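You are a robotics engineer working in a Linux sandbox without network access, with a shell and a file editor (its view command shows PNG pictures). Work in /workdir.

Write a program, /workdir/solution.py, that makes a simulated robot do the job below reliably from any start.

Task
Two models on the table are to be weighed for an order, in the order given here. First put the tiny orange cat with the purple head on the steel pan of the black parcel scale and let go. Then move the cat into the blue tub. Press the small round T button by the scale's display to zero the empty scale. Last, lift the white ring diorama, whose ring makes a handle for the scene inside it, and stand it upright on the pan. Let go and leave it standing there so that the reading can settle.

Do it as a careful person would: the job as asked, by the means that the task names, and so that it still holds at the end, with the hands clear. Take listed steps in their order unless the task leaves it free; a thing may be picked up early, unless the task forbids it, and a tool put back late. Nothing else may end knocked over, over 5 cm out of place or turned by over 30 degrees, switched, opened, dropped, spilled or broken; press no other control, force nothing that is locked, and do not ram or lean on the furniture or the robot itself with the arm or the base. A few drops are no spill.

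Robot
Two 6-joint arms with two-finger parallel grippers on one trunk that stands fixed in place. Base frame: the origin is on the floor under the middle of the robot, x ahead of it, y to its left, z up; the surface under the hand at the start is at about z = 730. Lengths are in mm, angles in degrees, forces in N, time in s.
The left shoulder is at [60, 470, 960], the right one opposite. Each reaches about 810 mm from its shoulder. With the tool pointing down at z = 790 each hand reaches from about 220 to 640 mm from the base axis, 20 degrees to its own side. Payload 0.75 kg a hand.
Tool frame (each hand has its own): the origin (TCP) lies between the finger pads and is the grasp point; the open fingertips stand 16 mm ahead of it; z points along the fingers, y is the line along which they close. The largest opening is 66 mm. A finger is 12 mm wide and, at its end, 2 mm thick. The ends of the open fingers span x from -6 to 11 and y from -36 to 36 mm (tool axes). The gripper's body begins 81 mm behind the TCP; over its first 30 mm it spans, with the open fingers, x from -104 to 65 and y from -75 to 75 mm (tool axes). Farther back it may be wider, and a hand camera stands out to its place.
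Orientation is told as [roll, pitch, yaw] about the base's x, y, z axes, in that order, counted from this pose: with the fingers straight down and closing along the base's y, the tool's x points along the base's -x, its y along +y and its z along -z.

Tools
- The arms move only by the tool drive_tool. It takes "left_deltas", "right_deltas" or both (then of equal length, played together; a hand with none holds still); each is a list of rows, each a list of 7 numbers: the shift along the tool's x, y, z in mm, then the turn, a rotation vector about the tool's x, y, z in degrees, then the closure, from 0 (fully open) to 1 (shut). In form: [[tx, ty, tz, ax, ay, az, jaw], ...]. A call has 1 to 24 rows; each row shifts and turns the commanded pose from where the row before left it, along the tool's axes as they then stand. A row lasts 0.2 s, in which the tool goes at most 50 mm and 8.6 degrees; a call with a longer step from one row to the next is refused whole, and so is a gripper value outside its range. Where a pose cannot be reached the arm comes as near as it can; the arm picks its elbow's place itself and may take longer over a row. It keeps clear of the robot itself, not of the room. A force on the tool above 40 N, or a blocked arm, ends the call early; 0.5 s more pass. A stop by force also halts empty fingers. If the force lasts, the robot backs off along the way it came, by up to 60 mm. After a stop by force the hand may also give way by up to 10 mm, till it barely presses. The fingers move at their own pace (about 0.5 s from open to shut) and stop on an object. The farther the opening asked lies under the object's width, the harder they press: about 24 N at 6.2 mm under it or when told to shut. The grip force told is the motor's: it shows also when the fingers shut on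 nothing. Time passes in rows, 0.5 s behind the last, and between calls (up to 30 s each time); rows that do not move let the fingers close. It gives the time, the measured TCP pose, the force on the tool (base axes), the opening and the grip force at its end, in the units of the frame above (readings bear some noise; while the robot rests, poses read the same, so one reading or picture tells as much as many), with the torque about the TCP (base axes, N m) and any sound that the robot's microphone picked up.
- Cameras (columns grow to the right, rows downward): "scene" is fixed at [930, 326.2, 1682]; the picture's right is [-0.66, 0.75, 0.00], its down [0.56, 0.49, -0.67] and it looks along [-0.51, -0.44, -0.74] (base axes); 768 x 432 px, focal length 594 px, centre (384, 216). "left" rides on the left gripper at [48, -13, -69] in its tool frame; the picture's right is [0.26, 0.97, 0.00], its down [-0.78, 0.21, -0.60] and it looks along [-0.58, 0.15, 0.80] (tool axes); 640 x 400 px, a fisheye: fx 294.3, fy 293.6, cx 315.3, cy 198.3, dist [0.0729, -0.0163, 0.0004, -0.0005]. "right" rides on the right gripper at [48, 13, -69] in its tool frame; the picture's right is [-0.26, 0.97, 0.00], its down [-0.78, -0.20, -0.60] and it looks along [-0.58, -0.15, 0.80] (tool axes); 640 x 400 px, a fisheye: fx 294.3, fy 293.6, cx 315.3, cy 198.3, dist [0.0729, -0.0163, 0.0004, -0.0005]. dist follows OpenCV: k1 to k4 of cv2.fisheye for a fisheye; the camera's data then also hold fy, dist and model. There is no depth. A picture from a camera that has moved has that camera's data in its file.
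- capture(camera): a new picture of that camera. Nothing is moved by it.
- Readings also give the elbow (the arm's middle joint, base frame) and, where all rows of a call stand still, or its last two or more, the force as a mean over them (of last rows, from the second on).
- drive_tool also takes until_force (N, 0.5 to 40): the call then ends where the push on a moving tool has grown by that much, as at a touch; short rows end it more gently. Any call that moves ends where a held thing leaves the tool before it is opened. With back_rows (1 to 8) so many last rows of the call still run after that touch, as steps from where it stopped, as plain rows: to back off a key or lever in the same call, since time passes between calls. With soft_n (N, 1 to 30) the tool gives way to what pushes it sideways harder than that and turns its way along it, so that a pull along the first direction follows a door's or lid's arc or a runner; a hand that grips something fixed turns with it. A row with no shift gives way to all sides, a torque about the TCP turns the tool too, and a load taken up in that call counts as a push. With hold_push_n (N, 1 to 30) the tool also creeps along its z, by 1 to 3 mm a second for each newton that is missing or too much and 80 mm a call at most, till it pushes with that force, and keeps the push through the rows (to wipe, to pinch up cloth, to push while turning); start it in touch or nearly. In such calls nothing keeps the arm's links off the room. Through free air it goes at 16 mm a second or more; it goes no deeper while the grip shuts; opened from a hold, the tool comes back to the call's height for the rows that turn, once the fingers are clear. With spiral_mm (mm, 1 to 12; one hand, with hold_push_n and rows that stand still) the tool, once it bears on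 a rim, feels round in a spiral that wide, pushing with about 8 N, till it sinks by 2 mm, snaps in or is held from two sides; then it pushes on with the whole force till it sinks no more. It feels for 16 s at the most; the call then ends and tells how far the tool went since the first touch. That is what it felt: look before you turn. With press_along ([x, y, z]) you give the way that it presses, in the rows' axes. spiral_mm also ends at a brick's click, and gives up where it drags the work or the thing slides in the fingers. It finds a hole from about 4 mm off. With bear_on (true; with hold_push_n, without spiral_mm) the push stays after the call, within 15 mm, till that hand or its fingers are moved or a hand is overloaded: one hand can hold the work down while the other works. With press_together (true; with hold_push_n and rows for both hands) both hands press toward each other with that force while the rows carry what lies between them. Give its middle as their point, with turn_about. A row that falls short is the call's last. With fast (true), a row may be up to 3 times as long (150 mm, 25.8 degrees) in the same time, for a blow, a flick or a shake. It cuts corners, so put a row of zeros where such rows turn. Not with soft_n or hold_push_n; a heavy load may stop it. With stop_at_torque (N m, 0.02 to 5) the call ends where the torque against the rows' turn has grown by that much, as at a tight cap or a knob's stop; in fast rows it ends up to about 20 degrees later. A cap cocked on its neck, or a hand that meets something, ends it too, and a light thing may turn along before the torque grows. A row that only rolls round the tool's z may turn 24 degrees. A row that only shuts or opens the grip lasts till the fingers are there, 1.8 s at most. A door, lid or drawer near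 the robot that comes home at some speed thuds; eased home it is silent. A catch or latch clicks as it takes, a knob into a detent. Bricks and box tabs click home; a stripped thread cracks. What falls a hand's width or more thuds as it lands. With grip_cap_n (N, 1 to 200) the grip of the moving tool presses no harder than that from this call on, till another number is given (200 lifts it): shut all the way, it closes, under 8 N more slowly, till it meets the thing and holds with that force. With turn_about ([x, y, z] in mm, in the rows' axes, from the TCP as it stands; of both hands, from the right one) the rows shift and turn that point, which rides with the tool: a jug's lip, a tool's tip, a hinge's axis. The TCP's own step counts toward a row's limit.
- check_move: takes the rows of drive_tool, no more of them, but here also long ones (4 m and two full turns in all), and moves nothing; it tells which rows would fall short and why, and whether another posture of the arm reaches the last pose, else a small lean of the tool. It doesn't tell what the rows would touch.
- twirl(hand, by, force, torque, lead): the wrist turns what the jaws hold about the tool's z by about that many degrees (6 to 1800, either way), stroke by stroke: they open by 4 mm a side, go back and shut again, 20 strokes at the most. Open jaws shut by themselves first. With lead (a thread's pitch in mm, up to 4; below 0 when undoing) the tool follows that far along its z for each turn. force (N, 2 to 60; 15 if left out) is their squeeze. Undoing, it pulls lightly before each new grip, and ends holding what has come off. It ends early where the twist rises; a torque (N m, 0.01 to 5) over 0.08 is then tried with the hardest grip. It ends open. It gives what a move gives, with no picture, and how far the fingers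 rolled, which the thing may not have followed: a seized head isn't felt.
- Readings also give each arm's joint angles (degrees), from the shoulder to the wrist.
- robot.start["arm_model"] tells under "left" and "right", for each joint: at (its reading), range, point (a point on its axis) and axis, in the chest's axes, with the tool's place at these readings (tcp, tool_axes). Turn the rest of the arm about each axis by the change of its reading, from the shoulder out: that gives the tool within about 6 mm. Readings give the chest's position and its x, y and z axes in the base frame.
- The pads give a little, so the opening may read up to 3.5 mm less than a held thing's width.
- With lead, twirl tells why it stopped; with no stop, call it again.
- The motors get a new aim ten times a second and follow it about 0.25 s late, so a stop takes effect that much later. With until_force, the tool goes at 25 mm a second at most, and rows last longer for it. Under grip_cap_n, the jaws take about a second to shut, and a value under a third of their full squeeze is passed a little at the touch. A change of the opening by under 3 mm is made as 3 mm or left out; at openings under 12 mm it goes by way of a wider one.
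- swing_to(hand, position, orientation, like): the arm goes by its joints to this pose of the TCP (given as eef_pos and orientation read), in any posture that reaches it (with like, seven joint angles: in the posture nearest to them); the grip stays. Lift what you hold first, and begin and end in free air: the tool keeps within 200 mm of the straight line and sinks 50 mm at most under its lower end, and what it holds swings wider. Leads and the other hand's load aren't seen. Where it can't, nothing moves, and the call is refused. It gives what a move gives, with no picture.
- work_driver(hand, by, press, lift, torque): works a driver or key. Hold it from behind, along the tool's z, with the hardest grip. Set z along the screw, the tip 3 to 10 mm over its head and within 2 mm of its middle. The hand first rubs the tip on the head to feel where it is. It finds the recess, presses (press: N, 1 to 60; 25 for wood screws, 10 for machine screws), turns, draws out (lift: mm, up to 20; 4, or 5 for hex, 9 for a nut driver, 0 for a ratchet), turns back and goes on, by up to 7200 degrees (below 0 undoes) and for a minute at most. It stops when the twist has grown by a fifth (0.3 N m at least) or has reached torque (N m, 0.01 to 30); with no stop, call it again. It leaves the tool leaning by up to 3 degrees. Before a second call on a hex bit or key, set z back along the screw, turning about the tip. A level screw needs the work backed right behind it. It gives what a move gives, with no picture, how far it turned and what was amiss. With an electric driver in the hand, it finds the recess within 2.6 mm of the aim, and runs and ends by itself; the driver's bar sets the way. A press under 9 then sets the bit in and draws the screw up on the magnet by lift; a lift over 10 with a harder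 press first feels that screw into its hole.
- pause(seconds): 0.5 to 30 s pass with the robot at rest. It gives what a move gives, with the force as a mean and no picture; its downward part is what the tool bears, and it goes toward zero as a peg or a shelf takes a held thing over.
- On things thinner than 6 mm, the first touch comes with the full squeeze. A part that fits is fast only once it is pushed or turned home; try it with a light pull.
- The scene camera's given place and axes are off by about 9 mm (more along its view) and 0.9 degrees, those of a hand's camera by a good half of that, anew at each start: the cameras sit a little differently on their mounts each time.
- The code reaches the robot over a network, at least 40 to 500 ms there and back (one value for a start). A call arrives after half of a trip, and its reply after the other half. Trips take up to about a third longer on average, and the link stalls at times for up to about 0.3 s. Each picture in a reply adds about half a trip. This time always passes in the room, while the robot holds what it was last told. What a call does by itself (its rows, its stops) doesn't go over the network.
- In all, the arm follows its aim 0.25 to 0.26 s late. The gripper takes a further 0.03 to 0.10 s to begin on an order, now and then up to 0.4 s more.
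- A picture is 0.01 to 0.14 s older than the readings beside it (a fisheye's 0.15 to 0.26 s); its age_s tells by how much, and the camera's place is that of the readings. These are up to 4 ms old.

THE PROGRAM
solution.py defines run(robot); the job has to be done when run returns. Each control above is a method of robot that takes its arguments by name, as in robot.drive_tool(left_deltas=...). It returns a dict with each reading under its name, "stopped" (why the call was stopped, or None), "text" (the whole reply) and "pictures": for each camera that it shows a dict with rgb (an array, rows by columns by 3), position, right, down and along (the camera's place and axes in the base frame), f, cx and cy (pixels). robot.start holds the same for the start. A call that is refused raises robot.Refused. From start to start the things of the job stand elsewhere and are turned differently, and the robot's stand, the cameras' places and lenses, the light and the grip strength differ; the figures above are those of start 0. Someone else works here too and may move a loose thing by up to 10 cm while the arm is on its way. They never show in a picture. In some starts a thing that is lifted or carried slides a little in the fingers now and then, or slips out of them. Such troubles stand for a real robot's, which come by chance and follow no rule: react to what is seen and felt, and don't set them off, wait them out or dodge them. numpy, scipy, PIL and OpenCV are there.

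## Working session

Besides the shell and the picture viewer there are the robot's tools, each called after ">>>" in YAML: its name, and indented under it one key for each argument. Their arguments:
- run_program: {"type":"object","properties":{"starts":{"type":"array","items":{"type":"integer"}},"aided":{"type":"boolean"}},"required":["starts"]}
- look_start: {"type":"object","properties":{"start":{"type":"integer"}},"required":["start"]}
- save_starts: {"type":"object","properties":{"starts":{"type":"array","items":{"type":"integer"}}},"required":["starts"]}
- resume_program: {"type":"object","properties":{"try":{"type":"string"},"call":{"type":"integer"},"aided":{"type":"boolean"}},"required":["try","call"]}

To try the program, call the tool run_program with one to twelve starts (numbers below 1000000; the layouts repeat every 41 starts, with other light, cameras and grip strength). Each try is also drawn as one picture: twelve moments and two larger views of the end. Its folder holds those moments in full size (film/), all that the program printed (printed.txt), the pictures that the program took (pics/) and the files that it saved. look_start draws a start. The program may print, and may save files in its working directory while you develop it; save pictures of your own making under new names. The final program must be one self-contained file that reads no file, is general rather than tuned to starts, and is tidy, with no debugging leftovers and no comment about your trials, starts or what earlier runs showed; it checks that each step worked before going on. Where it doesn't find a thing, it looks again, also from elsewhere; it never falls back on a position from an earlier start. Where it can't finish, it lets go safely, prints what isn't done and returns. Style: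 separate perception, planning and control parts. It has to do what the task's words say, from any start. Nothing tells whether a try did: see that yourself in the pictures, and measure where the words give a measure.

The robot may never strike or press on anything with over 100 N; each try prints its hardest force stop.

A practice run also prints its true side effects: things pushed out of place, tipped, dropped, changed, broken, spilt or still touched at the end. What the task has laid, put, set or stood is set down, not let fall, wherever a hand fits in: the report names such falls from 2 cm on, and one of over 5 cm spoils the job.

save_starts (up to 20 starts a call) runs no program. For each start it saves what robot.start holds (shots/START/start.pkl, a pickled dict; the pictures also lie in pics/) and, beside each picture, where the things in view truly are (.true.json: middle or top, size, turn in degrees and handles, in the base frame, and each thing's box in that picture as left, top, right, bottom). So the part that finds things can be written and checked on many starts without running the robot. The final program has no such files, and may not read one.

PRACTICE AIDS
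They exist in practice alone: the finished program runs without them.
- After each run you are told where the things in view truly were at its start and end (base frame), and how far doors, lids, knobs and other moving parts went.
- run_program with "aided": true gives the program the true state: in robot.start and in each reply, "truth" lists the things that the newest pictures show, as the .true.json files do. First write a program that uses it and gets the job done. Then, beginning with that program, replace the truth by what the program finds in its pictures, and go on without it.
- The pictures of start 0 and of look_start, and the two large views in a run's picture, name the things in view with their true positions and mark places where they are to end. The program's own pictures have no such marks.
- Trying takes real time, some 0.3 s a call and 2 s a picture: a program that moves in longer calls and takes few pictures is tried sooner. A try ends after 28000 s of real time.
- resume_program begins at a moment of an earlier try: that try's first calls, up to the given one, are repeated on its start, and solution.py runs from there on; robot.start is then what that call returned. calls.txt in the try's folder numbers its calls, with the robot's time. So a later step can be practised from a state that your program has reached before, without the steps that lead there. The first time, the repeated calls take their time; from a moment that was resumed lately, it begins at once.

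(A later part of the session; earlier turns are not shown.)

```bash
cd /workdir && cat src/a_geometry.py src/b_pictures.py
```

```text
"""Weigh two models: cat onto the scale, cat into the tub, zero the scale, ring onto the scale.

Parts: geometry (kinematics, shapes), perception (pictures to poses), planning (grasps and
paths), control (moving the arms) and the job itself. Lengths are in mm, angles in radians.
"""
from collections import namedtuple

import cv2
import numpy as np
from scipy import ndimage
from scipy.optimize import least_squares
from scipy.sparse.csgraph import dijkstra
from scipy.spatial.transform import Rotation

# ======================================================================================
# Geometry
# ======================================================================================

SIDES = ("left", "right")
DEG = np.pi / 180
UP = np.array([0.0, 0.0, 1.0])
TOOL_DOWN = np.diag([-1.0, 1.0, -1.0])
TABLE_Z = 730.0
FULL_OPENING = 66.0


def rot_about(axis, angle):
    """Rotation matrices about coordinate axis 0, 1 or 2, for an array of angles."""
    angle = np.asarray(angle, float)
    i, j = (axis + 1) % 3, (axis + 2) % 3
    rot = np.zeros(angle.shape + (3, 3))
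    rot[..., axis, axis] = 1
    rot[..., i, i] = rot[..., j, j] = np.cos(angle)
    rot[..., j, i] = np.sin(angle)
    rot[..., i, j] = -np.sin(angle)
    return rot


def rot_y(angle):
    return rot_about(1, angle)


def rot_z(angle):
    return rot_about(2, angle)


def rot_of_vector(vector):
    return Rotation.from_rotvec(vector).as_matrix()


def vector_of_rot(rot):
    return Rotation.from_matrix(rot).as_rotvec()


def nearest_rotation(matrix):
    u, _, vt = np.linalg.svd(matrix)
    return u @ vt


def unit(vectors):
    vectors = np.asarray(vectors, float)
    return vectors / (np.linalg.norm(vectors, axis=-1, keepdims=True) + 1e-12)


def wrap(angle, period=2 * np.pi):
    return (angle + period / 2) % period - period / 2


def grid_of(*axes):
    """All combinations of the given values, one combination a row."""
    return np.stack(np.meshgrid(*axes, indexing="ij"), -1).reshape(-1, len(axes)).astype(float)


class Pose(namedtuple("Pose", "rot pos")):
    """A rigid placement, or an array of them."""

    def __matmul__(self, other):
        return Pose(self.rot @ other.rot, (self.rot @ other.pos[..., None])[..., 0] + self.pos)

    def inverse(self):
        back = np.swapaxes(self.rot, -1, -2)
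        return Pose(back, -(back @ self.pos[..., None])[..., 0])

    def apply(self, points):
        return points @ np.swapaxes(self.rot, -1, -2) + self.pos[..., None, :]

    def shifted(self, offset):
        return Pose(self.rot, self.pos + offset)

    def backed(self, distance):
        """The pose drawn back along its own z."""
        return self.shifted(-distance * self.rot[..., 2])

    def pick(self, index):
        return Pose(self.rot[index], self.pos[index])

    @property
    def yaw(self):
        return np.arctan2(self.rot[..., 1, 0], self.rot[..., 0, 0])


def standing(place):
    """The pose of an upright thing from (x, y, z, yaw)."""
    place = np.asarray(place, float)
    return Pose(rot_z(place[..., 3]), place[..., :3])


def nudge(six):
    """A pose from a rotation vector and a shift."""
    return Pose(rot_of_vector(six[:3]), np.asarray(six[3:], float))


def tool_reading(reply, side):
    turn = Rotation.from_euler("xyz", reply[side + "_orientation"], degrees=True)
    return Pose(turn.as_matrix() @ TOOL_DOWN, np.array(reply[side + "_eef_pos"], float))


class Chain:
    """Kinematics of one arm: waist, shoulder, elbow, forearm roll, wrist pitch, wrist roll."""

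    USED_JOINTS = [0, 1, 3, 4, 5, 6]
    LIMIT_MARGIN = 5 * DEG
    LEAST_ELBOW_BEND = 15 * DEG
    WRIST_BEND = (8 * DEG, 110 * DEG)

    def __init__(self, model, chest):
        point, axis, at, span = (np.array(model[key], float)[self.USED_JOINTS]
                                 for key in ("point", "axis", "at", "range"))
        tool = Pose(nearest_rotation(np.array(model["tool_axes"]).T), np.array(model["tcp"]) + chest)
        self.shoulder = point[1] + chest
        self.upper = np.linalg.norm(point[2] - point[1])
        self.fore = np.linalg.norm(point[4] - point[2])
        self.hand = np.linalg.norm(tool.pos - chest - point[4])
        q = self.solve(tool, 1)
        self.sign = np.sign((self.joint_axes(q) * axis).sum(1))
        self.zero = q - self.sign * at * DEG
        ends = np.sort(self.zero[:, None] + self.sign[:, None] * span * DEG, axis=1)
        self.low, self.high = ends[:, 0] + self.LIMIT_MARGIN, ends[:, 1] - self.LIMIT_MARGIN
        self.low[2], self.high[4] = self.LEAST_ELBOW_BEND, self.WRIST_BEND[1]

    def angles(self, reading):
        return self.zero + self.sign * np.array(reading, float)[self.USED_JOINTS] * DEG

    def links(self, q):
        """Poses of the forearm (at the elbow), the wrist link (at the wrist) and the tool."""
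        waist = rot_z(q[..., 0])
        elbow = self.shoulder + self.upper * (waist @ rot_y(q[..., 1]))[..., 2]
        fore = waist @ rot_y(q[..., 1] + q[..., 2]) @ rot_z(q[..., 3])
        wrist = elbow + self.fore * fore[..., 2]
        bent = fore @ rot_y(q[..., 4])
        tool = Pose(bent @ rot_z(q[..., 5]), wrist + self.hand * bent[..., 2])
        return Pose(fore, elbow), Pose(bent, wrist), tool

    def tool(self, q):
        return self.links(q)[2]

    def joint_axes(self, q):
        fore, bent, _ = self.links(q)
        level = rot_z(q[0])[:, 1]
        return np.array([UP, level, level, fore.rot[:, 2], fore.rot[:, 1], bent.rot[:, 2]])

    def levers(self, q, point):
        """How a point that rides with the tool moves per radian of each joint (6 x 3)."""
        fore, bent, _ = self.links(q)
        origins = np.array([self.shoulder, self.shoulder, fore.pos, bent.pos, bent.pos, bent.pos])
        return np.cross(self.joint_axes(q), point - origins)

    def solve(self, tool, bend):
        """Joint angles for tool poses, with the wrist bent to the side that `bend` (+1 or -1) names."""
        reach = tool.pos - self.hand * tool.rot[..., 2] - self.shoulder
        waist = np.arctan2(reach[..., 1], reach[..., 0])
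        cosine = ((reach ** 2).sum(-1) - self.upper ** 2 - self.fore ** 2) / (2 * self.upper * self.fore)
        elbow = np.arccos(np.clip(cosine, -1, 1))
        shoulder = (np.arctan2(np.hypot(reach[..., 0], reach[..., 1]), reach[..., 2])
                    - np.arctan2(self.fore * np.sin(elbow), self.upper + self.fore * np.cos(elbow)))
        rest = np.swapaxes(rot_z(waist) @ rot_y(shoulder + elbow), -1, -2) @ tool.rot
        return np.stack([waist, shoulder, elbow, np.arctan2(bend * rest[..., 1, 2], bend * rest[..., 0, 2]),
                         bend * np.arccos(np.clip(rest[..., 2, 2], -1, 1)),
                         np.arctan2(bend * rest[..., 2, 1], -bend * rest[..., 2, 0])], -1)

    def slack(self, q):
        """How far the joints are from their limits and from a straight wrist (below 0: no good)."""
        return np.minimum(np.minimum(q - self.low, self.high - q).min(-1), np.abs(q[..., 4]) - self.WRIST_BEND[0])

# ======================================================================================
# Perception: pictures and the outlines of the things
# ======================================================================================

def whiteness(r, g, b):
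    dimmest, brightest = np.minimum(np.minimum(r, g), b), np.maximum(np.maximum(r, g), b)
    return 1.8 * np.minimum(dimmest, 100) * dimmest / (brightest + 1) + 0.4 * dimmest


# Colour measures in which a thing stands out from the wooden top, whatever the exposure.
CHANNELS = {
    "dark": lambda r, g, b: b - 2 * r,
    "bright": lambda r, g, b: g,
    "black": lambda r, g, b: -r,
    "white": whiteness,
    "blue": lambda r, g, b: b - r,
}


class Picture:
    """One picture with its lens, the camera's pose as read and, on a hand, the arm's state."""

    def __init__(self, camera, data, q=None, opening=None):
        self.camera, self.q, self.opening = camera, q, opening
        self.rgb = np.asarray(data["rgb"])
        axes = np.stack([data["right"], data["down"], data["along"]], 1)
        self.read_pose = Pose(nearest_rotation(axes), np.array(data["position"], float))
        self.focal = np.array([data["f"], data.get("fy", data["f"])])
        self.centre = np.array([data["cx"], data["cy"]])
        self.fisheye = np.array(data["dist"]) if data.get("model") == "fisheye" else None
        self.hidden = np.zeros(self.rgb.shape[:2], np.uint8)
        self._channels = {}

    def channel(self, name):
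        if name not in self._channels:
            smooth = cv2.GaussianBlur(self.rgb.astype(np.float32), (0, 0), 0.7)
            self._channels[name] = CHANNELS[name](*cv2.split(smooth))
        return self._channels[name]

    def _stretch(self, angle):
        return 1 + np.polyval(np.append(self.fisheye[::-1], 0), angle ** 2)

    def project(self, points):
        """Pixels of points that are given in the camera's frame."""
        side = np.hypot(points[..., 0], points[..., 1]) + 1e-9
        if self.fisheye is None:
            gain = 1 / np.maximum(points[..., 2], 1e-3)
        else:
            angle = np.minimum(np.arctan2(side, points[..., 2]), 1.5)
            gain = angle * self._stretch(angle) / side
        return points[..., :2] * gain[..., None] * self.focal + self.centre

    def rays(self, pixels):
        """Unit directions in the camera's frame."""
        flat = (np.asarray(pixels, float) - self.centre) / self.focal
        radius = np.linalg.norm(flat, axis=-1, keepdims=True) + 1e-9
        angle = np.arctan(radius)
        if self.fisheye is not None:
            for _ in range(10):
                angle = radius / self._stretch(angle)
        return np.concatenate([flat / radius * np.sin(angle), np.cos(angle)], -1)

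    def nearest(self, image, pixels):
        col = np.clip(pixels[..., 0] + 0.5, 0, image.shape[1] - 1).astype(int)
        row = np.clip(pixels[..., 1] + 0.5, 0, image.shape[0] - 1).astype(int)
        return image[row, col]

    def inside(self, pixels):
        size = np.array(self.rgb.shape[1::-1])
        framed = ((pixels > 2) & (pixels < size - 3)).all(-1)
        if self.fisheye is not None:
            framed &= np.linalg.norm(pixels - self.centre, axis=-1) < 0.53 * size[0]
        return framed

    def shows(self, pixels):
        return self.inside(pixels) & (self.nearest(self.hidden, pixels) == 0)

    def hide(self, points, grow=3):
        """Marks the part of the picture that a convex body covers (points in the camera's frame)."""
        hull = cv2.convexHull(np.clip(self.project(points), -5000, 5000).astype(np.int32))
        cv2.fillConvexPoly(self.hidden, hull, 1)
        cv2.polylines(self.hidden, [hull], True, 1, 2 * grow + 1)


class Edges(namedtuple("Edges", "point along face_a face_b outward channel")):
    """Points on a thing's edges. An edge shows as an outline where just one of its faces is seen;
    there its colour measure drops in the outward direction."""

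    @staticmethod
    def of(point, along, face_a, face_b, channel, outward=None):
        outward = np.add(face_a, face_b) if outward is None else outward
        vectors = [np.broadcast_to(unit(v), point.shape) for v in (along, face_a, face_b, outward)]
        return Edges(point, *vectors, np.full(len(point), channel, object))

    @staticmethod
    def join(parts):
        return Edges(*(np.concatenate(column) for column in zip(*parts)))

    def pick(self, index):
        return Edges(*(column[index] for column in self))

    def on_outline(self, eye):
        """Which points lie on the outline, for eyes (..., 3) in the thing's frame."""
        sees = [eye @ face.T > (self.point * face).sum(1) for face in (self.face_a, self.face_b)]
        return sees[0] != sees[1]


def rounded_rectangle(half_x, half_y, radius, spacing, z=0.0):
    """Points on a level rounded rectangle, and their outward normals."""
    points, normals = [], []
    for quarter, (ahead, aside) in enumerate([(half_x, half_y), (half_y, half_x)] * 2):
        count = max(2, round(2 * (aside - radius) / spacing))
        run = (np.arange(count) + 0.5) / count * 2 - 1
        bend = np.array([22.5, 67.5] if radius else []) * DEG
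        corner = np.stack([np.cos(bend), np.sin(bend), 0 * bend], 1)
        turn = rot_z(quarter * np.pi / 2)
        points += [grid_of([ahead], run * (aside - radius), [z]) @ turn.T,
                   (corner * radius + [ahead - radius, aside - radius, z]) @ turn.T]
        normals += [np.tile(turn[:, 0], (count, 1)), corner @ turn.T]
    return np.vstack(points), np.vstack(normals)


def marking(points, normals, channel):
    """The border of something printed on a level face."""
    return Edges.of(points, np.cross(UP, normals), UP, -UP, channel, normals)


# The scale's frame: origin on the table under its middle, x from the display to the far end.
SCALE_HALF = np.array([110.0, 85.0])
SCALE_HEIGHT, SCALE_PLATE, SCALE_CORNER = 18.0, 4.0, 20.5
PAN_MIDDLE = np.array([18.0, 0.0, SCALE_HEIGHT])
PAN_HALF = np.array([70.0, 73.0])
DISPLAY_MIDDLE = np.array([-86.0, 0.0, 20.0])
DISPLAY_HALF = np.array([12.3, 30.3])
BUTTON_TOP = np.array([-86.0, -55.0, 21.0])
BUTTON_RADIUS = 8.7

# The ring's frame: origin on the table under its middle, y along its axis.
RING_RADIUS, RING_HALF_WIDTH, RING_WALL = 95.0, 22.0, 8.0
RING_MIDDLE = np.array([0.0, 0.0, 103.0])
RING_FOOT_HALF = np.array([55.0, 32.0, 4.0])

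# The tub's frame: origin on the table under its middle, y along its length.
TUB_HALF = np.array([90.0, 125.0])
TUB_HEIGHT, TUB_TAPER, TUB_CORNER, TUB_FLOOR = 80.0, 8.0, 14.0, 4.0

# A finger, in the tool's frame: its tip edge and how its sides flare with the distance from the tip.
FINGER_TIP_Z = 16.0
FINGER_TIP_X = (-0.6, 9.15)
FINGER_FLARE_X = (-0.363, 0.2)
FINGER_TIP_THICKNESS = 2.15
FINGER_FLARE_Y = (0.1, 0.433)


def scale_edges():
    """The plate's lower edge is used only from nearly above: from the side it merges with its shadow."""
    top, normal = rounded_rectangle(*SCALE_HALF, SCALE_CORNER, 9.0, SCALE_HEIGHT)
    display, facing = rounded_rectangle(*DISPLAY_HALF, 0.0, 5.0)
    around = rot_z(np.arange(12) * np.pi / 6)[..., 0]
    along = np.cross(UP, normal)
    return Edges.join([Edges.of(top, along, UP, normal, "dark"),
                       Edges.of(top - SCALE_PLATE * UP, along, normal - 0.3 * UP, normal, "dark"),
                       marking(display + DISPLAY_MIDDLE, facing, "bright"),
                       marking(around * BUTTON_RADIUS + BUTTON_TOP, around, "bright")])


def ring_edges():
    """The band's lower part is left out where it would be seen against the white foot."""
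    step, axis = 5 * DEG, np.array([0.0, 1.0, 0.0])
    angle = np.arange(-140 * DEG, 141 * DEG, step)
    radial, before, after = (rot_y(angle + shift)[..., 2] for shift in (0, -step / 2, step / 2))
    band = RING_MIDDLE + RING_RADIUS * radial
    rims = [Edges.of(band + side * RING_HALF_WIDTH * axis, np.cross(axis, radial), radial, side * axis, "white")
            for side in (-1, 1)]
    horizons = [Edges.of(band + across * RING_HALF_WIDTH * axis, axis, before, after, "white")
                .pick(np.abs(angle) < 105 * DEG) for across in np.linspace(-0.8, 0.8, 5)]
    return Edges.join(rims + horizons)


def tub_edges():
    top, normal = rounded_rectangle(*TUB_HALF, TUB_CORNER, 12.0, TUB_HEIGHT)
    wall, along = normal * TUB_HEIGHT - UP * TUB_TAPER, np.cross(UP, normal)
    return Edges.join([Edges.of(top, along, UP, unit(wall), "blue"),
                       Edges.of(top - TUB_HEIGHT * UP - TUB_TAPER * normal, along, -UP, unit(wall), "blue")])


def finger_line(side, opening, depth, front, outer):
    """Points on one of a finger's four long edges, at these distances from its tip."""
    depth = np.asarray(depth, float)
    across = opening / 2 + outer * FINGER_TIP_THICKNESS + FINGER_FLARE_Y[outer] * depth
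    return np.stack([FINGER_TIP_X[front] + FINGER_FLARE_X[front] * depth, side * across, FINGER_TIP_Z - depth], -1)


def finger_hulls(opening):
    """Convex pieces that make up the two fingers, each as points along its edges."""
    hulls = []
    for side in (-1, 1):
        hulls.append(np.vstack([finger_line(side, opening, np.linspace(0, 90, 10), front, outer)
                                for front in (0, 1) for outer in (0, 1)]))
        knuckle = grid_of([5, 27], [6, 20, 34], [-29, -45, -70])
        hulls.append((knuckle + [0, opening / 2, 0]) * [1, side, 1])
    return hulls


def finger_edges(opening):
    """The fingers' outline as a hand's own camera sees it."""
    parts, to_camera = [], np.array([1.0, 0.0, -1.0])
    for side in (-1, 1):
        ends = [finger_line(side, opening, 0, front, 0) for front in (0, 1)]
        lines = [(np.linspace(*ends, 7)[1:-1], [0, -side, 1]),
                 (finger_line(side, opening, np.linspace(3, 50, 14), 0, 0), [-1, -side, 0]),
                 (finger_line(side, opening, np.linspace(3, 36, 12), 1, 1), [1, 0.3 * side, 0.3])]
        parts += [Edges.of(line, line[-1] - line[0], to_camera, -to_camera, "black", outward)
                  for line, outward in lines]
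    return Edges.join(parts)


# ======================================================================================
# Perception: fitting an outline to a picture
# ======================================================================================

Match = namedtuple("Match", "point pixel normal found")


def match_edges(picture, edges, pose, reach, least_step=25.0):
    """Looks across each outline point, `reach` pixels either way, for the step in its colour measure."""
    edges = edges.pick(edges.on_outline(pose.inverse().pos))
    pixel, ahead, beside = (picture.project(pose.apply(edges.point + 0.1 * shift))
                            for shift in (0, edges.along, edges.outward))
    normal = unit((ahead - pixel)[:, ::-1] * [1, -1])
    normal *= np.where(((beside - pixel) * normal).sum(1) < 0, -1, 1)[:, None]
    offsets = np.arange(-reach - 1.5, reach + 1.6, 0.25)
    probes = pixel[:, None] + normal[:, None] * offsets[:, None]
    profile = np.zeros(probes.shape[:2])
    for name in set(edges.channel):
        rows = edges.channel == name
        profile[rows] = ndimage.map_coordinates(picture.channel(name), probes[rows].T[::-1], order=1, mode="nearest").T
    step = (profile[:, :-10] - profile[:, 10:]) * picture.shows(probes[:, 5:-5])
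    best = (step * (1 - 0.3 * (offsets[5:-5] / reach) ** 2)).argmax(1)
    found = (step[np.arange(len(best)), best] > least_step) & (best > 0) & (best < step.shape[1] - 1)
    seen = picture.shows(pixel)
    return Match(edges.point[seen], (pixel + normal * offsets[best + 5, None])[seen], normal[seen], found[seen])


def misfit(picture, match, pose):
    return ((picture.project(pose.apply(match.point)) - match.pixel) * match.normal).sum(1)


def misfit_slopes(picture, match, pose):
    """How the misfits change with a small turn and shift in the camera's frame."""
    points = pose.apply(match.point)
    moved = picture.project(points[:, None] + 0.01 * np.eye(3)) - picture.project(points)[:, None]
    gradient = (moved * match.normal[:, None]).sum(2) / 0.01
    return np.hstack([np.cross(points, gradient), gradient])


Fit = namedtuple("Fit", "pose support seen slopes misfits")


def fit_outline(picture, edges, guess, spread, reaches):
    """Refines a thing's pose in the camera's frame. `spread` says how far it may turn and shift
    about its own origin. The support is the share of the outline in view that the picture confirms."""
    pose = guess
    for reach in reaches:
        match = match_edges(picture, edges, pose, reach)
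        width = max(reach / 4, 0.6)
        for _ in range(4):
            error = misfit(picture, match, pose)
            weight = match.found / np.sqrt(1 + (error / width) ** 2) / width
            lever = np.cross(pose.pos, pose.rot.T).T
            own = np.block([[pose.rot, np.zeros((3, 3))], [lever, pose.rot]])
            away = guess.inverse() @ pose
            system = np.vstack([misfit_slopes(picture, match, pose) @ own * weight[:, None], np.diag(1 / spread)])
            target = np.concatenate([error * weight, np.append(vector_of_rot(away.rot), away.pos) / spread])
            pose = pose @ nudge(-np.linalg.lstsq(system, target, rcond=None)[0])
    error = misfit(picture, match, pose)
    good = match.found & (np.abs(error) < 1.3)
    whole = max(edges.on_outline(pose.inverse().pos).sum(), 1)
    return Fit(pose, good.sum() / max(len(good), 1), len(good) / whole,
               misfit_slopes(picture, match, pose)[good], error[good])


def outline_score(picture, edges, poses, probe):
    """For many poses: how well the colour drops from `probe` mm inside the outline to as far outside."""
    active = edges.on_outline(poses.inverse().pos)
    inner, outer = (picture.project(poses.apply(edges.point + side * probe * edges.outward)) for side in (-1, 1))
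    step = np.zeros(active.shape)
    for name in set(edges.channel):
        cols, image = edges.channel == name, picture.channel(name)
        step[:, cols] = picture.nearest(image, inner[:, cols]) - picture.nearest(image, outer[:, cols])
    usable = active & picture.shows(inner) & picture.shows(outer)
    merit = np.clip(step / 50, -0.5, 1) - 0.25
    return (merit * usable).sum(1) / np.maximum(active.sum(1), 1)


def search_outline(picture, edges, poses, probe, keep):
    """The best few of many poses in the camera's frame, no two of them alike."""
    scores = np.concatenate([outline_score(picture, edges, poses.pick(slice(i, i + 3000)), probe)
                             for i in range(0, len(poses.pos), 3000)] + [np.zeros(0)])
    best = []
    while len(best) < keep and scores.size and scores.max() > 0.03:
        top = poses.pick(scores.argmax())
        best.append(top)
        alike = np.abs((poses.rot[:, :, 0] * top.rot[:, 0]).sum(1)) > np.cos(25 * DEG)
        scores[alike & (np.linalg.norm(poses.pos - top.pos, axis=1) < 30)] = 0
    return best
```

```bash
cd /workdir && cat src/c_perception.py
```

```text
# ======================================================================================
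# Perception: the cat
# ======================================================================================

CAT_BELLY_HEIGHT, CAT_HEAD_HEIGHT, CAT_HEIGHT = 10.0, 32.0, 40.0
WORK_AREA = np.array([[200.0, -520.0], [900.0, 420.0]])
CatSpot = namedtuple("CatSpot", "pixels pixels_per_mm")


def in_work_area(points):
    return ((points[..., :2] > WORK_AREA[0]) & (points[..., :2] < WORK_AREA[1])).all(-1)


def on_level(picture, camera, pixels, level):
    """Where the rays through some pixels meet a level plane (far away if they don't)."""
    rays = picture.rays(pixels) @ camera.rot.T
    return camera.pos + rays * ((camera.pos[2] - level) / np.maximum(-rays[..., 2], 1e-3))[..., None]


def hull_middle(mask):
    points = np.argwhere(mask)[:, ::-1].astype(np.float32)
    moments = cv2.moments(cv2.convexHull(points))
    return np.array([moments["m10"], moments["m01"]]) / moments["m00"] if moments["m00"] else points.mean(0)


def spot_cats(picture, camera, level):
    """Purple blobs of a head's size that touch an orange blob of a body's size: their pixels (belly, head).
    `level` tells the height of the surface under a point."""
    r, g, b = cv2.split(cv2.GaussianBlur(picture.rgb.astype(np.float32), (0, 0), 0.6))
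    purple = (b - g > 0.24 * b + 6) & (r - g > 0.05 * b) & (b > 0.9 * r)
    orange = (r - g > 0.3 * r + 6) & (r - b > 0.5 * r + 6) & (g > 0.22 * r) & (g > 0.9 * b)
    heads, bodies = ndimage.label(purple)[0], ndimage.label(orange)[0]
    spots = []
    for label in np.flatnonzero(np.bincount(heads.ravel())[1:] >= 8) + 1:
        head = heads == label
        pixel = hull_middle(head)
        point = on_level(picture, camera, pixel, TABLE_Z + SCALE_HEIGHT + CAT_HEAD_HEIGHT)
        point = on_level(picture, camera, pixel, level(point) + CAT_HEAD_HEIGHT)
        scale = picture.focal[0] / np.linalg.norm(point - camera.pos)
        if not (in_work_area(point) and 45 < head.sum() / scale ** 2 < 330):
            continue
        distance = ndimage.distance_transform_edt(~head) / scale
        neck = np.bincount(bodies[orange & (distance < 3 + 2 / scale)], minlength=1).argmax()
        body = orange & (bodies == neck) & (distance < 32)
        whole = np.argwhere(head | body)[:, ::-1]
        if 110 < body.sum() / scale ** 2 < 750 and picture.shows(whole).mean() > 0.97:
            spots.append(CatSpot(np.array([hull_middle(body), pixel]), scale))
    return spots


# ======================================================================================
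# Perception: one estimate of the things' places and of the arms' and cameras' errors
# ======================================================================================

Offsets = namedtuple("Offsets", "joints base")

# An arm's errors: six joints, the base's shift, the hand camera's turn and shift on its mount.
ARM_SPREAD = np.array([1.5 * DEG] * 3 + [3 * DEG] * 3 + [5, 5, 4] + [0.4 * DEG] * 3 + [4, 4, 8])
ARM_DRIFT = np.array([0.06 * DEG] * 3 + [0.15 * DEG] * 3 + [0.4] * 3 + [0] * 6)
SCENE_SPREAD = np.array([1 * DEG] * 3 + [9, 9, 18])
SIGHTING_NOISE = np.array([0.12 * DEG] * 3 + [0.5] * 3)
SURPRISE = 45.0


class Belief:
    """An iterated Kalman filter. A thing is (x, y, z, yaw); the cat is its belly and its head."""

    SIZES = {"left": 15, "right": 15, "scene": 6, "scale": 4, "ring": 4, "tub": 4, "cat": 6}

    def __init__(self, chains, mounts):
        self.chains, self.mounts = chains, mounts
        ends = np.cumsum(list(self.SIZES.values()))
        self.block = {name: np.arange(end - size, end) for (name, size), end in zip(self.SIZES.items(), ends)}
        self.mean, self.cov, self.known = np.zeros(ends[-1]), np.zeros((ends[-1],) * 2), set()
        for name, spread in (("left", ARM_SPREAD), ("right", ARM_SPREAD), ("scene", SCENE_SPREAD)):
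            self.reset(name, 0, spread)

    def __getitem__(self, name):
        return self.mean[self.block[name]]

    def reset(self, name, mean, spread):
        index = self.block[name]
        self.mean[index] = mean
        self.cov[index, :] = self.cov[:, index] = 0
        self.cov[index, index] = np.square(spread)
        self.known.add(name)

    def loosen(self, name, spread):
        index = self.block[name]
        self.cov[index, index] += np.square(spread)

    def offsets(self, side):
        return Offsets(self[side][:6], self[side][6:9])

    def mount(self, side, state=None):
        """The hand camera's pose in the tool's frame."""
        return self.mounts[side] @ nudge((self.mean if state is None else state)[self.block[side][9:]])

    def camera(self, picture, state=None):
        errors = (self.mean if state is None else state)[self.block[picture.camera]]
        if picture.camera == "scene":
            return picture.read_pose @ nudge(errors)
        true, read = (self.chains[picture.camera].tool(picture.q + error) for error in (errors[:6], 0))
        return true.shifted(errors[6:9]) @ read.inverse() @ picture.read_pose @ nudge(errors[9:])

    def absorb(self, residual, names, afresh=None):
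        """Takes in a measurement, given as its residual in standard deviations, unless it is too
        surprising. With `afresh` (mean, spread) the last of the names starts over from there."""
        before = self.mean.copy(), self.cov.copy(), set(self.known)
        if afresh:
            self.reset(names[-1], *afresh)
        state, index = self.mean.copy(), np.concatenate([self.block[name] for name in names])
        for _ in range(4):
            error = residual(state)
            slopes = np.zeros((len(error), len(state)))
            slopes[:, index] = np.transpose([residual(state + step) - error
                                             for step in 1e-5 * np.eye(len(state))[index]]) / 1e-5
            error = error + slopes @ (self.mean - state)
            expected = slopes @ self.cov @ slopes.T + np.eye(len(error))
            gain = np.linalg.solve(expected, slopes @ self.cov).T
            state = self.mean - gain @ error
        if error @ np.linalg.solve(expected, error) > SURPRISE:
            self.mean, self.cov, self.known = before
            return False
        self.mean, self.cov = state, self.cov - gain @ expected @ gain.T
        return True


def fit_residual(fit, predict, edge_noise=0.4):
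    """An outline fit as a measurement of the pose in the camera's frame that `predict` gives."""
    weight = 1 / (edge_noise * np.sqrt(max(1, len(fit.misfits) / 20)))
    factor = np.linalg.qr(np.column_stack([fit.slopes, fit.misfits]) * weight, mode="r")[:6]
    noise = np.eye(6) + (factor[:, :6] * SIGHTING_NOISE ** 2) @ factor[:, :6].T
    factor = np.linalg.solve(np.linalg.cholesky(noise), factor)
    back = fit.pose.inverse()

    def residual(state):
        change = predict(state) @ back
        return factor @ np.concatenate([vector_of_rot(change.rot), change.pos, [1]])
    return residual


# ======================================================================================
# Perception: a map of the table and of what else stands on it
# ======================================================================================

class Ground:
    """Cells that nearly all pictures show as something other than table or background are clutter."""

    CELL = 6.0
    CORNER = np.array([*WORK_AREA[0], TABLE_Z + 3])
    SHAPE = (117, 157, 34)

    def __init__(self):
        self.cells = self.CORNER + self.CELL * grid_of(*map(np.arange, self.SHAPE))
        self.empty, self.filled = np.zeros(self.SHAPE, int), np.zeros(self.SHAPE, int)
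        self.wooden, self.vacant = np.zeros(self.SHAPE[:2], int), np.zeros(self.SHAPE, bool)
        self.clutter_gap, self.table_gap = np.full(self.SHAPE, 999.0), np.zeros(self.SHAPE[:2])

    @staticmethod
    def classify(picture):
        """Masks of the wooden top and of other things on it, or None if the picture is washed out."""
        r, g, b = cv2.split(cv2.GaussianBlur(picture.rgb.astype(np.float32), (0, 0), 0.8) + 1)
        green, blue = g / r, b / r
        likely = (r > 90) & (np.abs(green - 0.87) < 0.13) & (np.abs(blue - 0.62) < 0.24)
        if likely.mean() < 0.05 or (r[likely] > 252).mean() > 0.35:
            return None
        green, blue = green - np.median(green[likely]), blue - np.median(blue[likely])
        wood = (np.abs(green - 0.35 * blue) < 0.07) & (blue > -0.22) & (blue < 0.15) & (r > 60)
        brightest, dimmest = np.maximum(np.maximum(r, g), b), np.minimum(np.minimum(r, g), b)
        grey = (brightest - dimmest < 14 + 0.12 * brightest) & (brightest < 0.62 * np.median(r[likely]))
        other = cv2.morphologyEx((~(wood | grey | (b > r) & (g > r))).astype(np.uint8), cv2.MORPH_OPEN, np.ones((3, 3)))
        return wood, cv2.dilate(other, np.ones((5, 5))) > 0

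    def add(self, picture, camera):
        masks = self.classify(picture)
        if masks is not None:
            pixels = picture.project(camera.inverse().apply(self.cells)).reshape(self.SHAPE + (2,))
            shown, other = picture.shows(pixels), picture.nearest(masks[1], pixels)
            self.filled += shown & other
            self.empty += shown & ~other
            self.wooden += shown[..., 0] & picture.nearest(masks[0], pixels[:, :, 0])

    def vacate(self, pose, half):
        """Notes that no clutter can be in the box (half its width and length, its height) that a known thing fills."""
        inside = (np.abs(pose.inverse().apply(self.cells)) < half).all(1).reshape(self.SHAPE)
        self.vacant |= inside
        return (self.clutter_gap[inside] < 0).any()

    def update(self):
        parts = ndimage.label((self.filled >= 3) & (self.filled > 3 * self.empty) & ~self.vacant)[0]
        standing_parts = np.flatnonzero(np.bincount(parts[:, :, :7].ravel())[1:] >= 12) + 1
        clutter = np.isin(parts, standing_parts)
        self.clutter_gap = (ndimage.distance_transform_edt(~clutter) - 0.5) * self.CELL if clutter.any() else 999.0 + clutter
        wood = ndimage.binary_opening(self.wooden >= 2, iterations=2)
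        if wood.any():
            hull = cv2.convexHull(np.argwhere(wood)[:, ::-1].astype(np.int32))
            table = cv2.fillConvexPoly(np.zeros(wood.shape, np.uint8), hull, 1) > 0
            self.table_gap = (ndimage.distance_transform_edt(~table) - ndimage.distance_transform_edt(table)) * self.CELL

    def _look_up(self, field, points):
        cell = ((points - self.CORNER) / self.CELL)[:, :field.ndim]
        within = np.clip(cell, 0, np.array(field.shape) - 1)
        return ndimage.map_coordinates(field, within.T, order=1), np.linalg.norm(cell - within, axis=1) * self.CELL

    def clutter_distance(self, points):
        return np.hypot(*self._look_up(self.clutter_gap, points))

    def beyond_table(self, points):
        """How far points lie outside the table's outline (below 0: inside)."""
        return sum(self._look_up(self.table_gap, points))


# ======================================================================================
# Perception: from pictures to what is known
# ======================================================================================

OUTLINES = {"ring": ring_edges(), "tub": tub_edges(), "scale": scale_edges()}
HULLS = {"ring": np.vstack([OUTLINES["ring"].point, grid_of([-1, 1], [-1, 1], [0, 2]) * RING_FOOT_HALF]),
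         "tub": OUTLINES["tub"].point, "scale": OUTLINES["scale"].point,
         "cat": grid_of([-16, 16], [-16, 16], [-6, CAT_HEIGHT])}
EDGE_NOISE = {"ring": 0.4, "tub": 1.0, "scale": 0.4}
FIT_SPREAD = np.array([0.05, 0.05, 0.05, 10, 10, 10])
FARTHEST_SHIFT = 140.0


class Sight:
    """Keeps the belief and the map up to date with the pictures that it is given."""

    def __init__(self, chains, mounts):
        self.belief, self.ground = Belief(chains, mounts), Ground()
        self.finger_fits = dict.fromkeys(SIDES, 0)
        self.postures, self.eyes = {}, {side: [] for side in SIDES}
        self.sightings = {name: [] for name in ("scale", "ring", "tub", "cat")}
        self.unmapped, self.vacated = [], {}

    def knows(self, name):
        return name in self.belief.known

    def forget(self, name):
        self.belief.known.discard(name)
        self.sightings[name] = []

    def expect(self, name, pose):
        """A thing has been let go of at about this pose, but hasn't been seen there yet."""
        self.sightings[name] = []
        if name == "cat":
            self.belief.reset(name, pose.apply(np.outer([CAT_BELLY_HEIGHT, CAT_HEAD_HEIGHT], UP)).ravel(), [6, 6, 1.5, 7, 7, 3])
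        else:
            self.belief.reset(name, [*pose.pos, pose.yaw], [8, 8, 0.4, 5 * DEG])

    def places(self):
        return {name: self.pose(name) for name in filter(self.knows, self.sightings)}

    def moved_since(self, places):
        changes = {name: pose.inverse() @ self.pose(name) for name, pose in places.items() if self.knows(name)}
        return [name for name, change in changes.items()
                if np.linalg.norm(change.pos) > 14 or abs(change.yaw) > (25 if name == "cat" else 6) * DEG]

    def pose(self, name):
        """Where a thing stands. "head" is the point under the cat's head."""
        if name in OUTLINES:
            return standing(self.belief[name])
        belly, head = self.belief["cat"].reshape(2, 3)
        yaw = 0.0 if self.cat_is_upright() else np.arctan2(*(head - belly)[1::-1])
        return standing([*(head if name == "head" else belly)[:2], self.level(belly), yaw])

    def cat_is_upright(self):
        belly, head = self.belief["cat"].reshape(2, 3)
        return unit(head - belly)[2] > 0.6

    def lies_within(self, points, name, half, middle=(0, 0)):
        if not self.knows(name):
            return np.zeros(np.shape(points)[:-1], bool)
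        inside = self.pose(name).inverse().apply(np.atleast_2d(points))[:, :2] - middle
        return (np.abs(inside) < half).all(1).reshape(np.shape(points)[:-1])

    def level(self, points):
        """The height of the surface under points."""
        return (TABLE_Z + SCALE_HEIGHT * self.lies_within(points, "scale", SCALE_HALF)
                + TUB_FLOOR * self.lies_within(points, "tub", TUB_HALF))

    def digest(self, picture, held=None):
        """Learns from a picture and returns the names of the things seen in it."""
        if picture.camera in SIDES:
            self._allow_for_drift(picture)
            if held is None and picture.opening > 35 and self.finger_fits[picture.camera] < 3:
                self.finger_fits[picture.camera] += self._sight_fingers(picture)
            to_camera = self.belief.mount(picture.camera).inverse()
            for hull in finger_hulls(picture.opening):
                picture.hide(to_camera.apply(hull))
            eye, earlier = self.belief.camera(picture).pos, self.eyes[picture.camera]
            if held is not None:
                picture.hide(to_camera.apply(held.outline))
            elif all(np.linalg.norm(eye - other) > 60 for other in earlier):
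                self.unmapped.append(picture)
                earlier.append(eye)
        seen = []
        for name in ("scale", "ring", "tub", "scale", "cat"):
            if name not in seen and (held is None or held.name != name):
                if self._sight_cat(picture) if name == "cat" else self._sight_outline(picture, name):
                    seen.append(name)
                    self.sightings[name].append(picture.camera)
                if name == "ring" and self.knows("ring"):
                    self._hide(picture, "ring")
        return seen

    def mapped_ground(self):
        for picture in self.unmapped:
            for name in filter(self.knows, self.sightings):
                self._hide(picture, name)
            self.ground.add(picture, self.belief.camera(picture))
        outdated = bool(self.unmapped)
        for name, pose in self.places().items():
            if self.sightings[name] and not np.allclose(self.vacated.get(name, 0), pose.pos, atol=3):
                outdated |= self.ground.vacate(pose, np.abs(HULLS[name]).max(0) + 4)
                self.vacated[name] = pose.pos
        if outdated:
            self.ground.update()
        self.unmapped = []
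        return self.ground

    def _hide(self, picture, name):
        to_camera = self.belief.camera(picture).inverse()
        if name == "cat":
            around = unit(grid_of(*[[-1, 0, 1]] * 3))
            points = to_camera.apply(np.vstack([point + size * around for point, size
                                                in zip(self.belief["cat"].reshape(2, 3), (16, 11))]))
        else:
            points = (to_camera @ self.pose(name)).apply(HULLS[name])
        if (points[:, 2] > 0).any():
            picture.hide(points)

    def _allow_for_drift(self, picture):
        """An arm's errors change a little with its posture."""
        change = np.linalg.norm(picture.q - self.postures.get(picture.camera, picture.q))
        self.belief.loosen(picture.camera, ARM_DRIFT * np.sqrt(change / (30 * DEG)))
        self.postures[picture.camera] = picture.q

    def _sight_fingers(self, picture):
        side, edges = picture.camera, finger_edges(picture.opening)
        guess = self.belief.mounts[side].inverse()
        shifts = grid_of(np.arange(-10, 11, 2), np.arange(-10, 11, 2), np.arange(-24, 25, 3))
        poses = Pose(np.broadcast_to(guess.rot, (len(shifts), 3, 3)), guess.pos + shifts)
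        for best in search_outline(picture, edges, poses, 1.5, 1):
            fit = fit_outline(picture, edges, best, np.array([0.007] * 3 + [4] * 3), (8, 5, 3))
            if fit.support > 0.78:
                return self.belief.absorb(fit_residual(fit, lambda x: self.belief.mount(side, x).inverse()), [side])
        return False

    def _placed(self, name, places):
        """Poses for rows of (x, y, yaw), on whatever surface is there."""
        places = np.insert(places, 2, TABLE_Z, axis=1)
        if name == "ring":
            places[:, 2] = self.level(places[:, :3])
        return standing(places)

    def _search(self, picture, name, low, high):
        """The best fit of a thing that stands anywhere between two corners."""
        camera, edges = self.belief.camera(picture), OUTLINES[name]
        places = grid_of(np.arange(low[0], high[0], 15), np.arange(low[1], high[1], 15), np.arange(0, 180, 12) * DEG)
        poses = camera.inverse() @ self._placed(name, places)
        poses = poses.pick(picture.inside(picture.project(poses.pos + 40 * poses.rot[..., 2])))
        nearby = grid_of(*[np.arange(-15, 16, 5)] * 2, np.add.outer([0, 180 * (name == "scale")], [-8, -4, 0, 4, 8]).ravel() * DEG)
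        fits = []
        for rough in search_outline(picture, edges.pick(slice(None, None, 3)), poses, 10, 4):
            rough = camera @ rough
            poses = camera.inverse() @ self._placed(name, np.unique(nearby, axis=0) + [*rough.pos[:2], rough.yaw])
            fits += [fit_outline(picture, edges, guess, FIT_SPREAD, (12, 7, 4, 2.5))
                     for guess in search_outline(picture, edges, poses, 4, 1)]
        return max(fits, key=lambda fit: (fit.support - 0.5) * fit.seen, default=None)

    def _sight_outline(self, picture, name):
        belief, edges = self.belief, OUTLINES[name]

        def absorb(fit, afresh=None, doubt=1):
            def predict(state):
                return belief.camera(picture, state).inverse() @ standing(state[belief.block[name]])
            return belief.absorb(fit_residual(fit, predict, doubt * EDGE_NOISE[name]), [picture.camera, name], afresh)

        corners = WORK_AREA
        if self.knows(name):
            guess = belief.camera(picture).inverse() @ self.pose(name)
            fit = fit_outline(picture, edges, guess, FIT_SPREAD, (12, 7, 4, 2.5))
            if fit.support > 0.8 and fit.seen > 0.25 and len(fit.misfits) > 15 and absorb(fit):
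                return True
            corners = belief[name][:2] + [[-FARTHEST_SHIFT], [FARTHEST_SHIFT]]
        fit = self._search(picture, name, *corners)
        if fit is None or fit.support < 0.8 or fit.seen < 0.6:
            return False
        found = belief.camera(picture) @ fit.pose
        if self.knows(name):
            if name != "scale" and np.cos(found.yaw - belief[name][3]) < 0:
                fit = fit._replace(pose=fit.pose @ standing([0, 0, 0, np.pi]))
                found = belief.camera(picture) @ fit.pose
            if absorb(fit) or absorb(fit, doubt=3):
                return True
            if fit.support < 0.9 and np.linalg.norm(found.pos - belief[name][:3]) < 20:
                return False
        place = self._placed(name, np.array([[*found.pos[:2], found.yaw]])).pos[0]
        return self._found_afresh(name, absorb(fit, ([*place, found.yaw], [60, 60, 0.4, 1])))

    def _sight_cat(self, picture):
        belief, camera = self.belief, self.belief.camera(picture)
        spots = spot_cats(picture, camera, self.level)
        if len(spots) != 1:
            return False
        spot, = spots

        def residual(state):
            points = belief.camera(picture, state).inverse().apply(state[belief.block["cat"]].reshape(2, 3))
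            return (picture.project(points) - spot.pixels).ravel() / (0.6 + 1.2 * spot.pixels_per_mm)

        if self.knows("cat") and belief.absorb(residual, [picture.camera, "cat"]):
            return True
        level = self.level(on_level(picture, camera, spot.pixels[0], TABLE_Z + SCALE_HEIGHT))
        heights = level + np.array([CAT_BELLY_HEIGHT, CAT_HEAD_HEIGHT - 6])
        points = on_level(picture, camera, spot.pixels, heights)
        afresh = (points.ravel(), [40, 40, 1.5, 40, 40, 12])
        return self._found_afresh("cat", belief.absorb(residual, [picture.camera, "cat"], afresh))

    def _found_afresh(self, name, found):
        if found:
            self.sightings[name] = []
        return found
```

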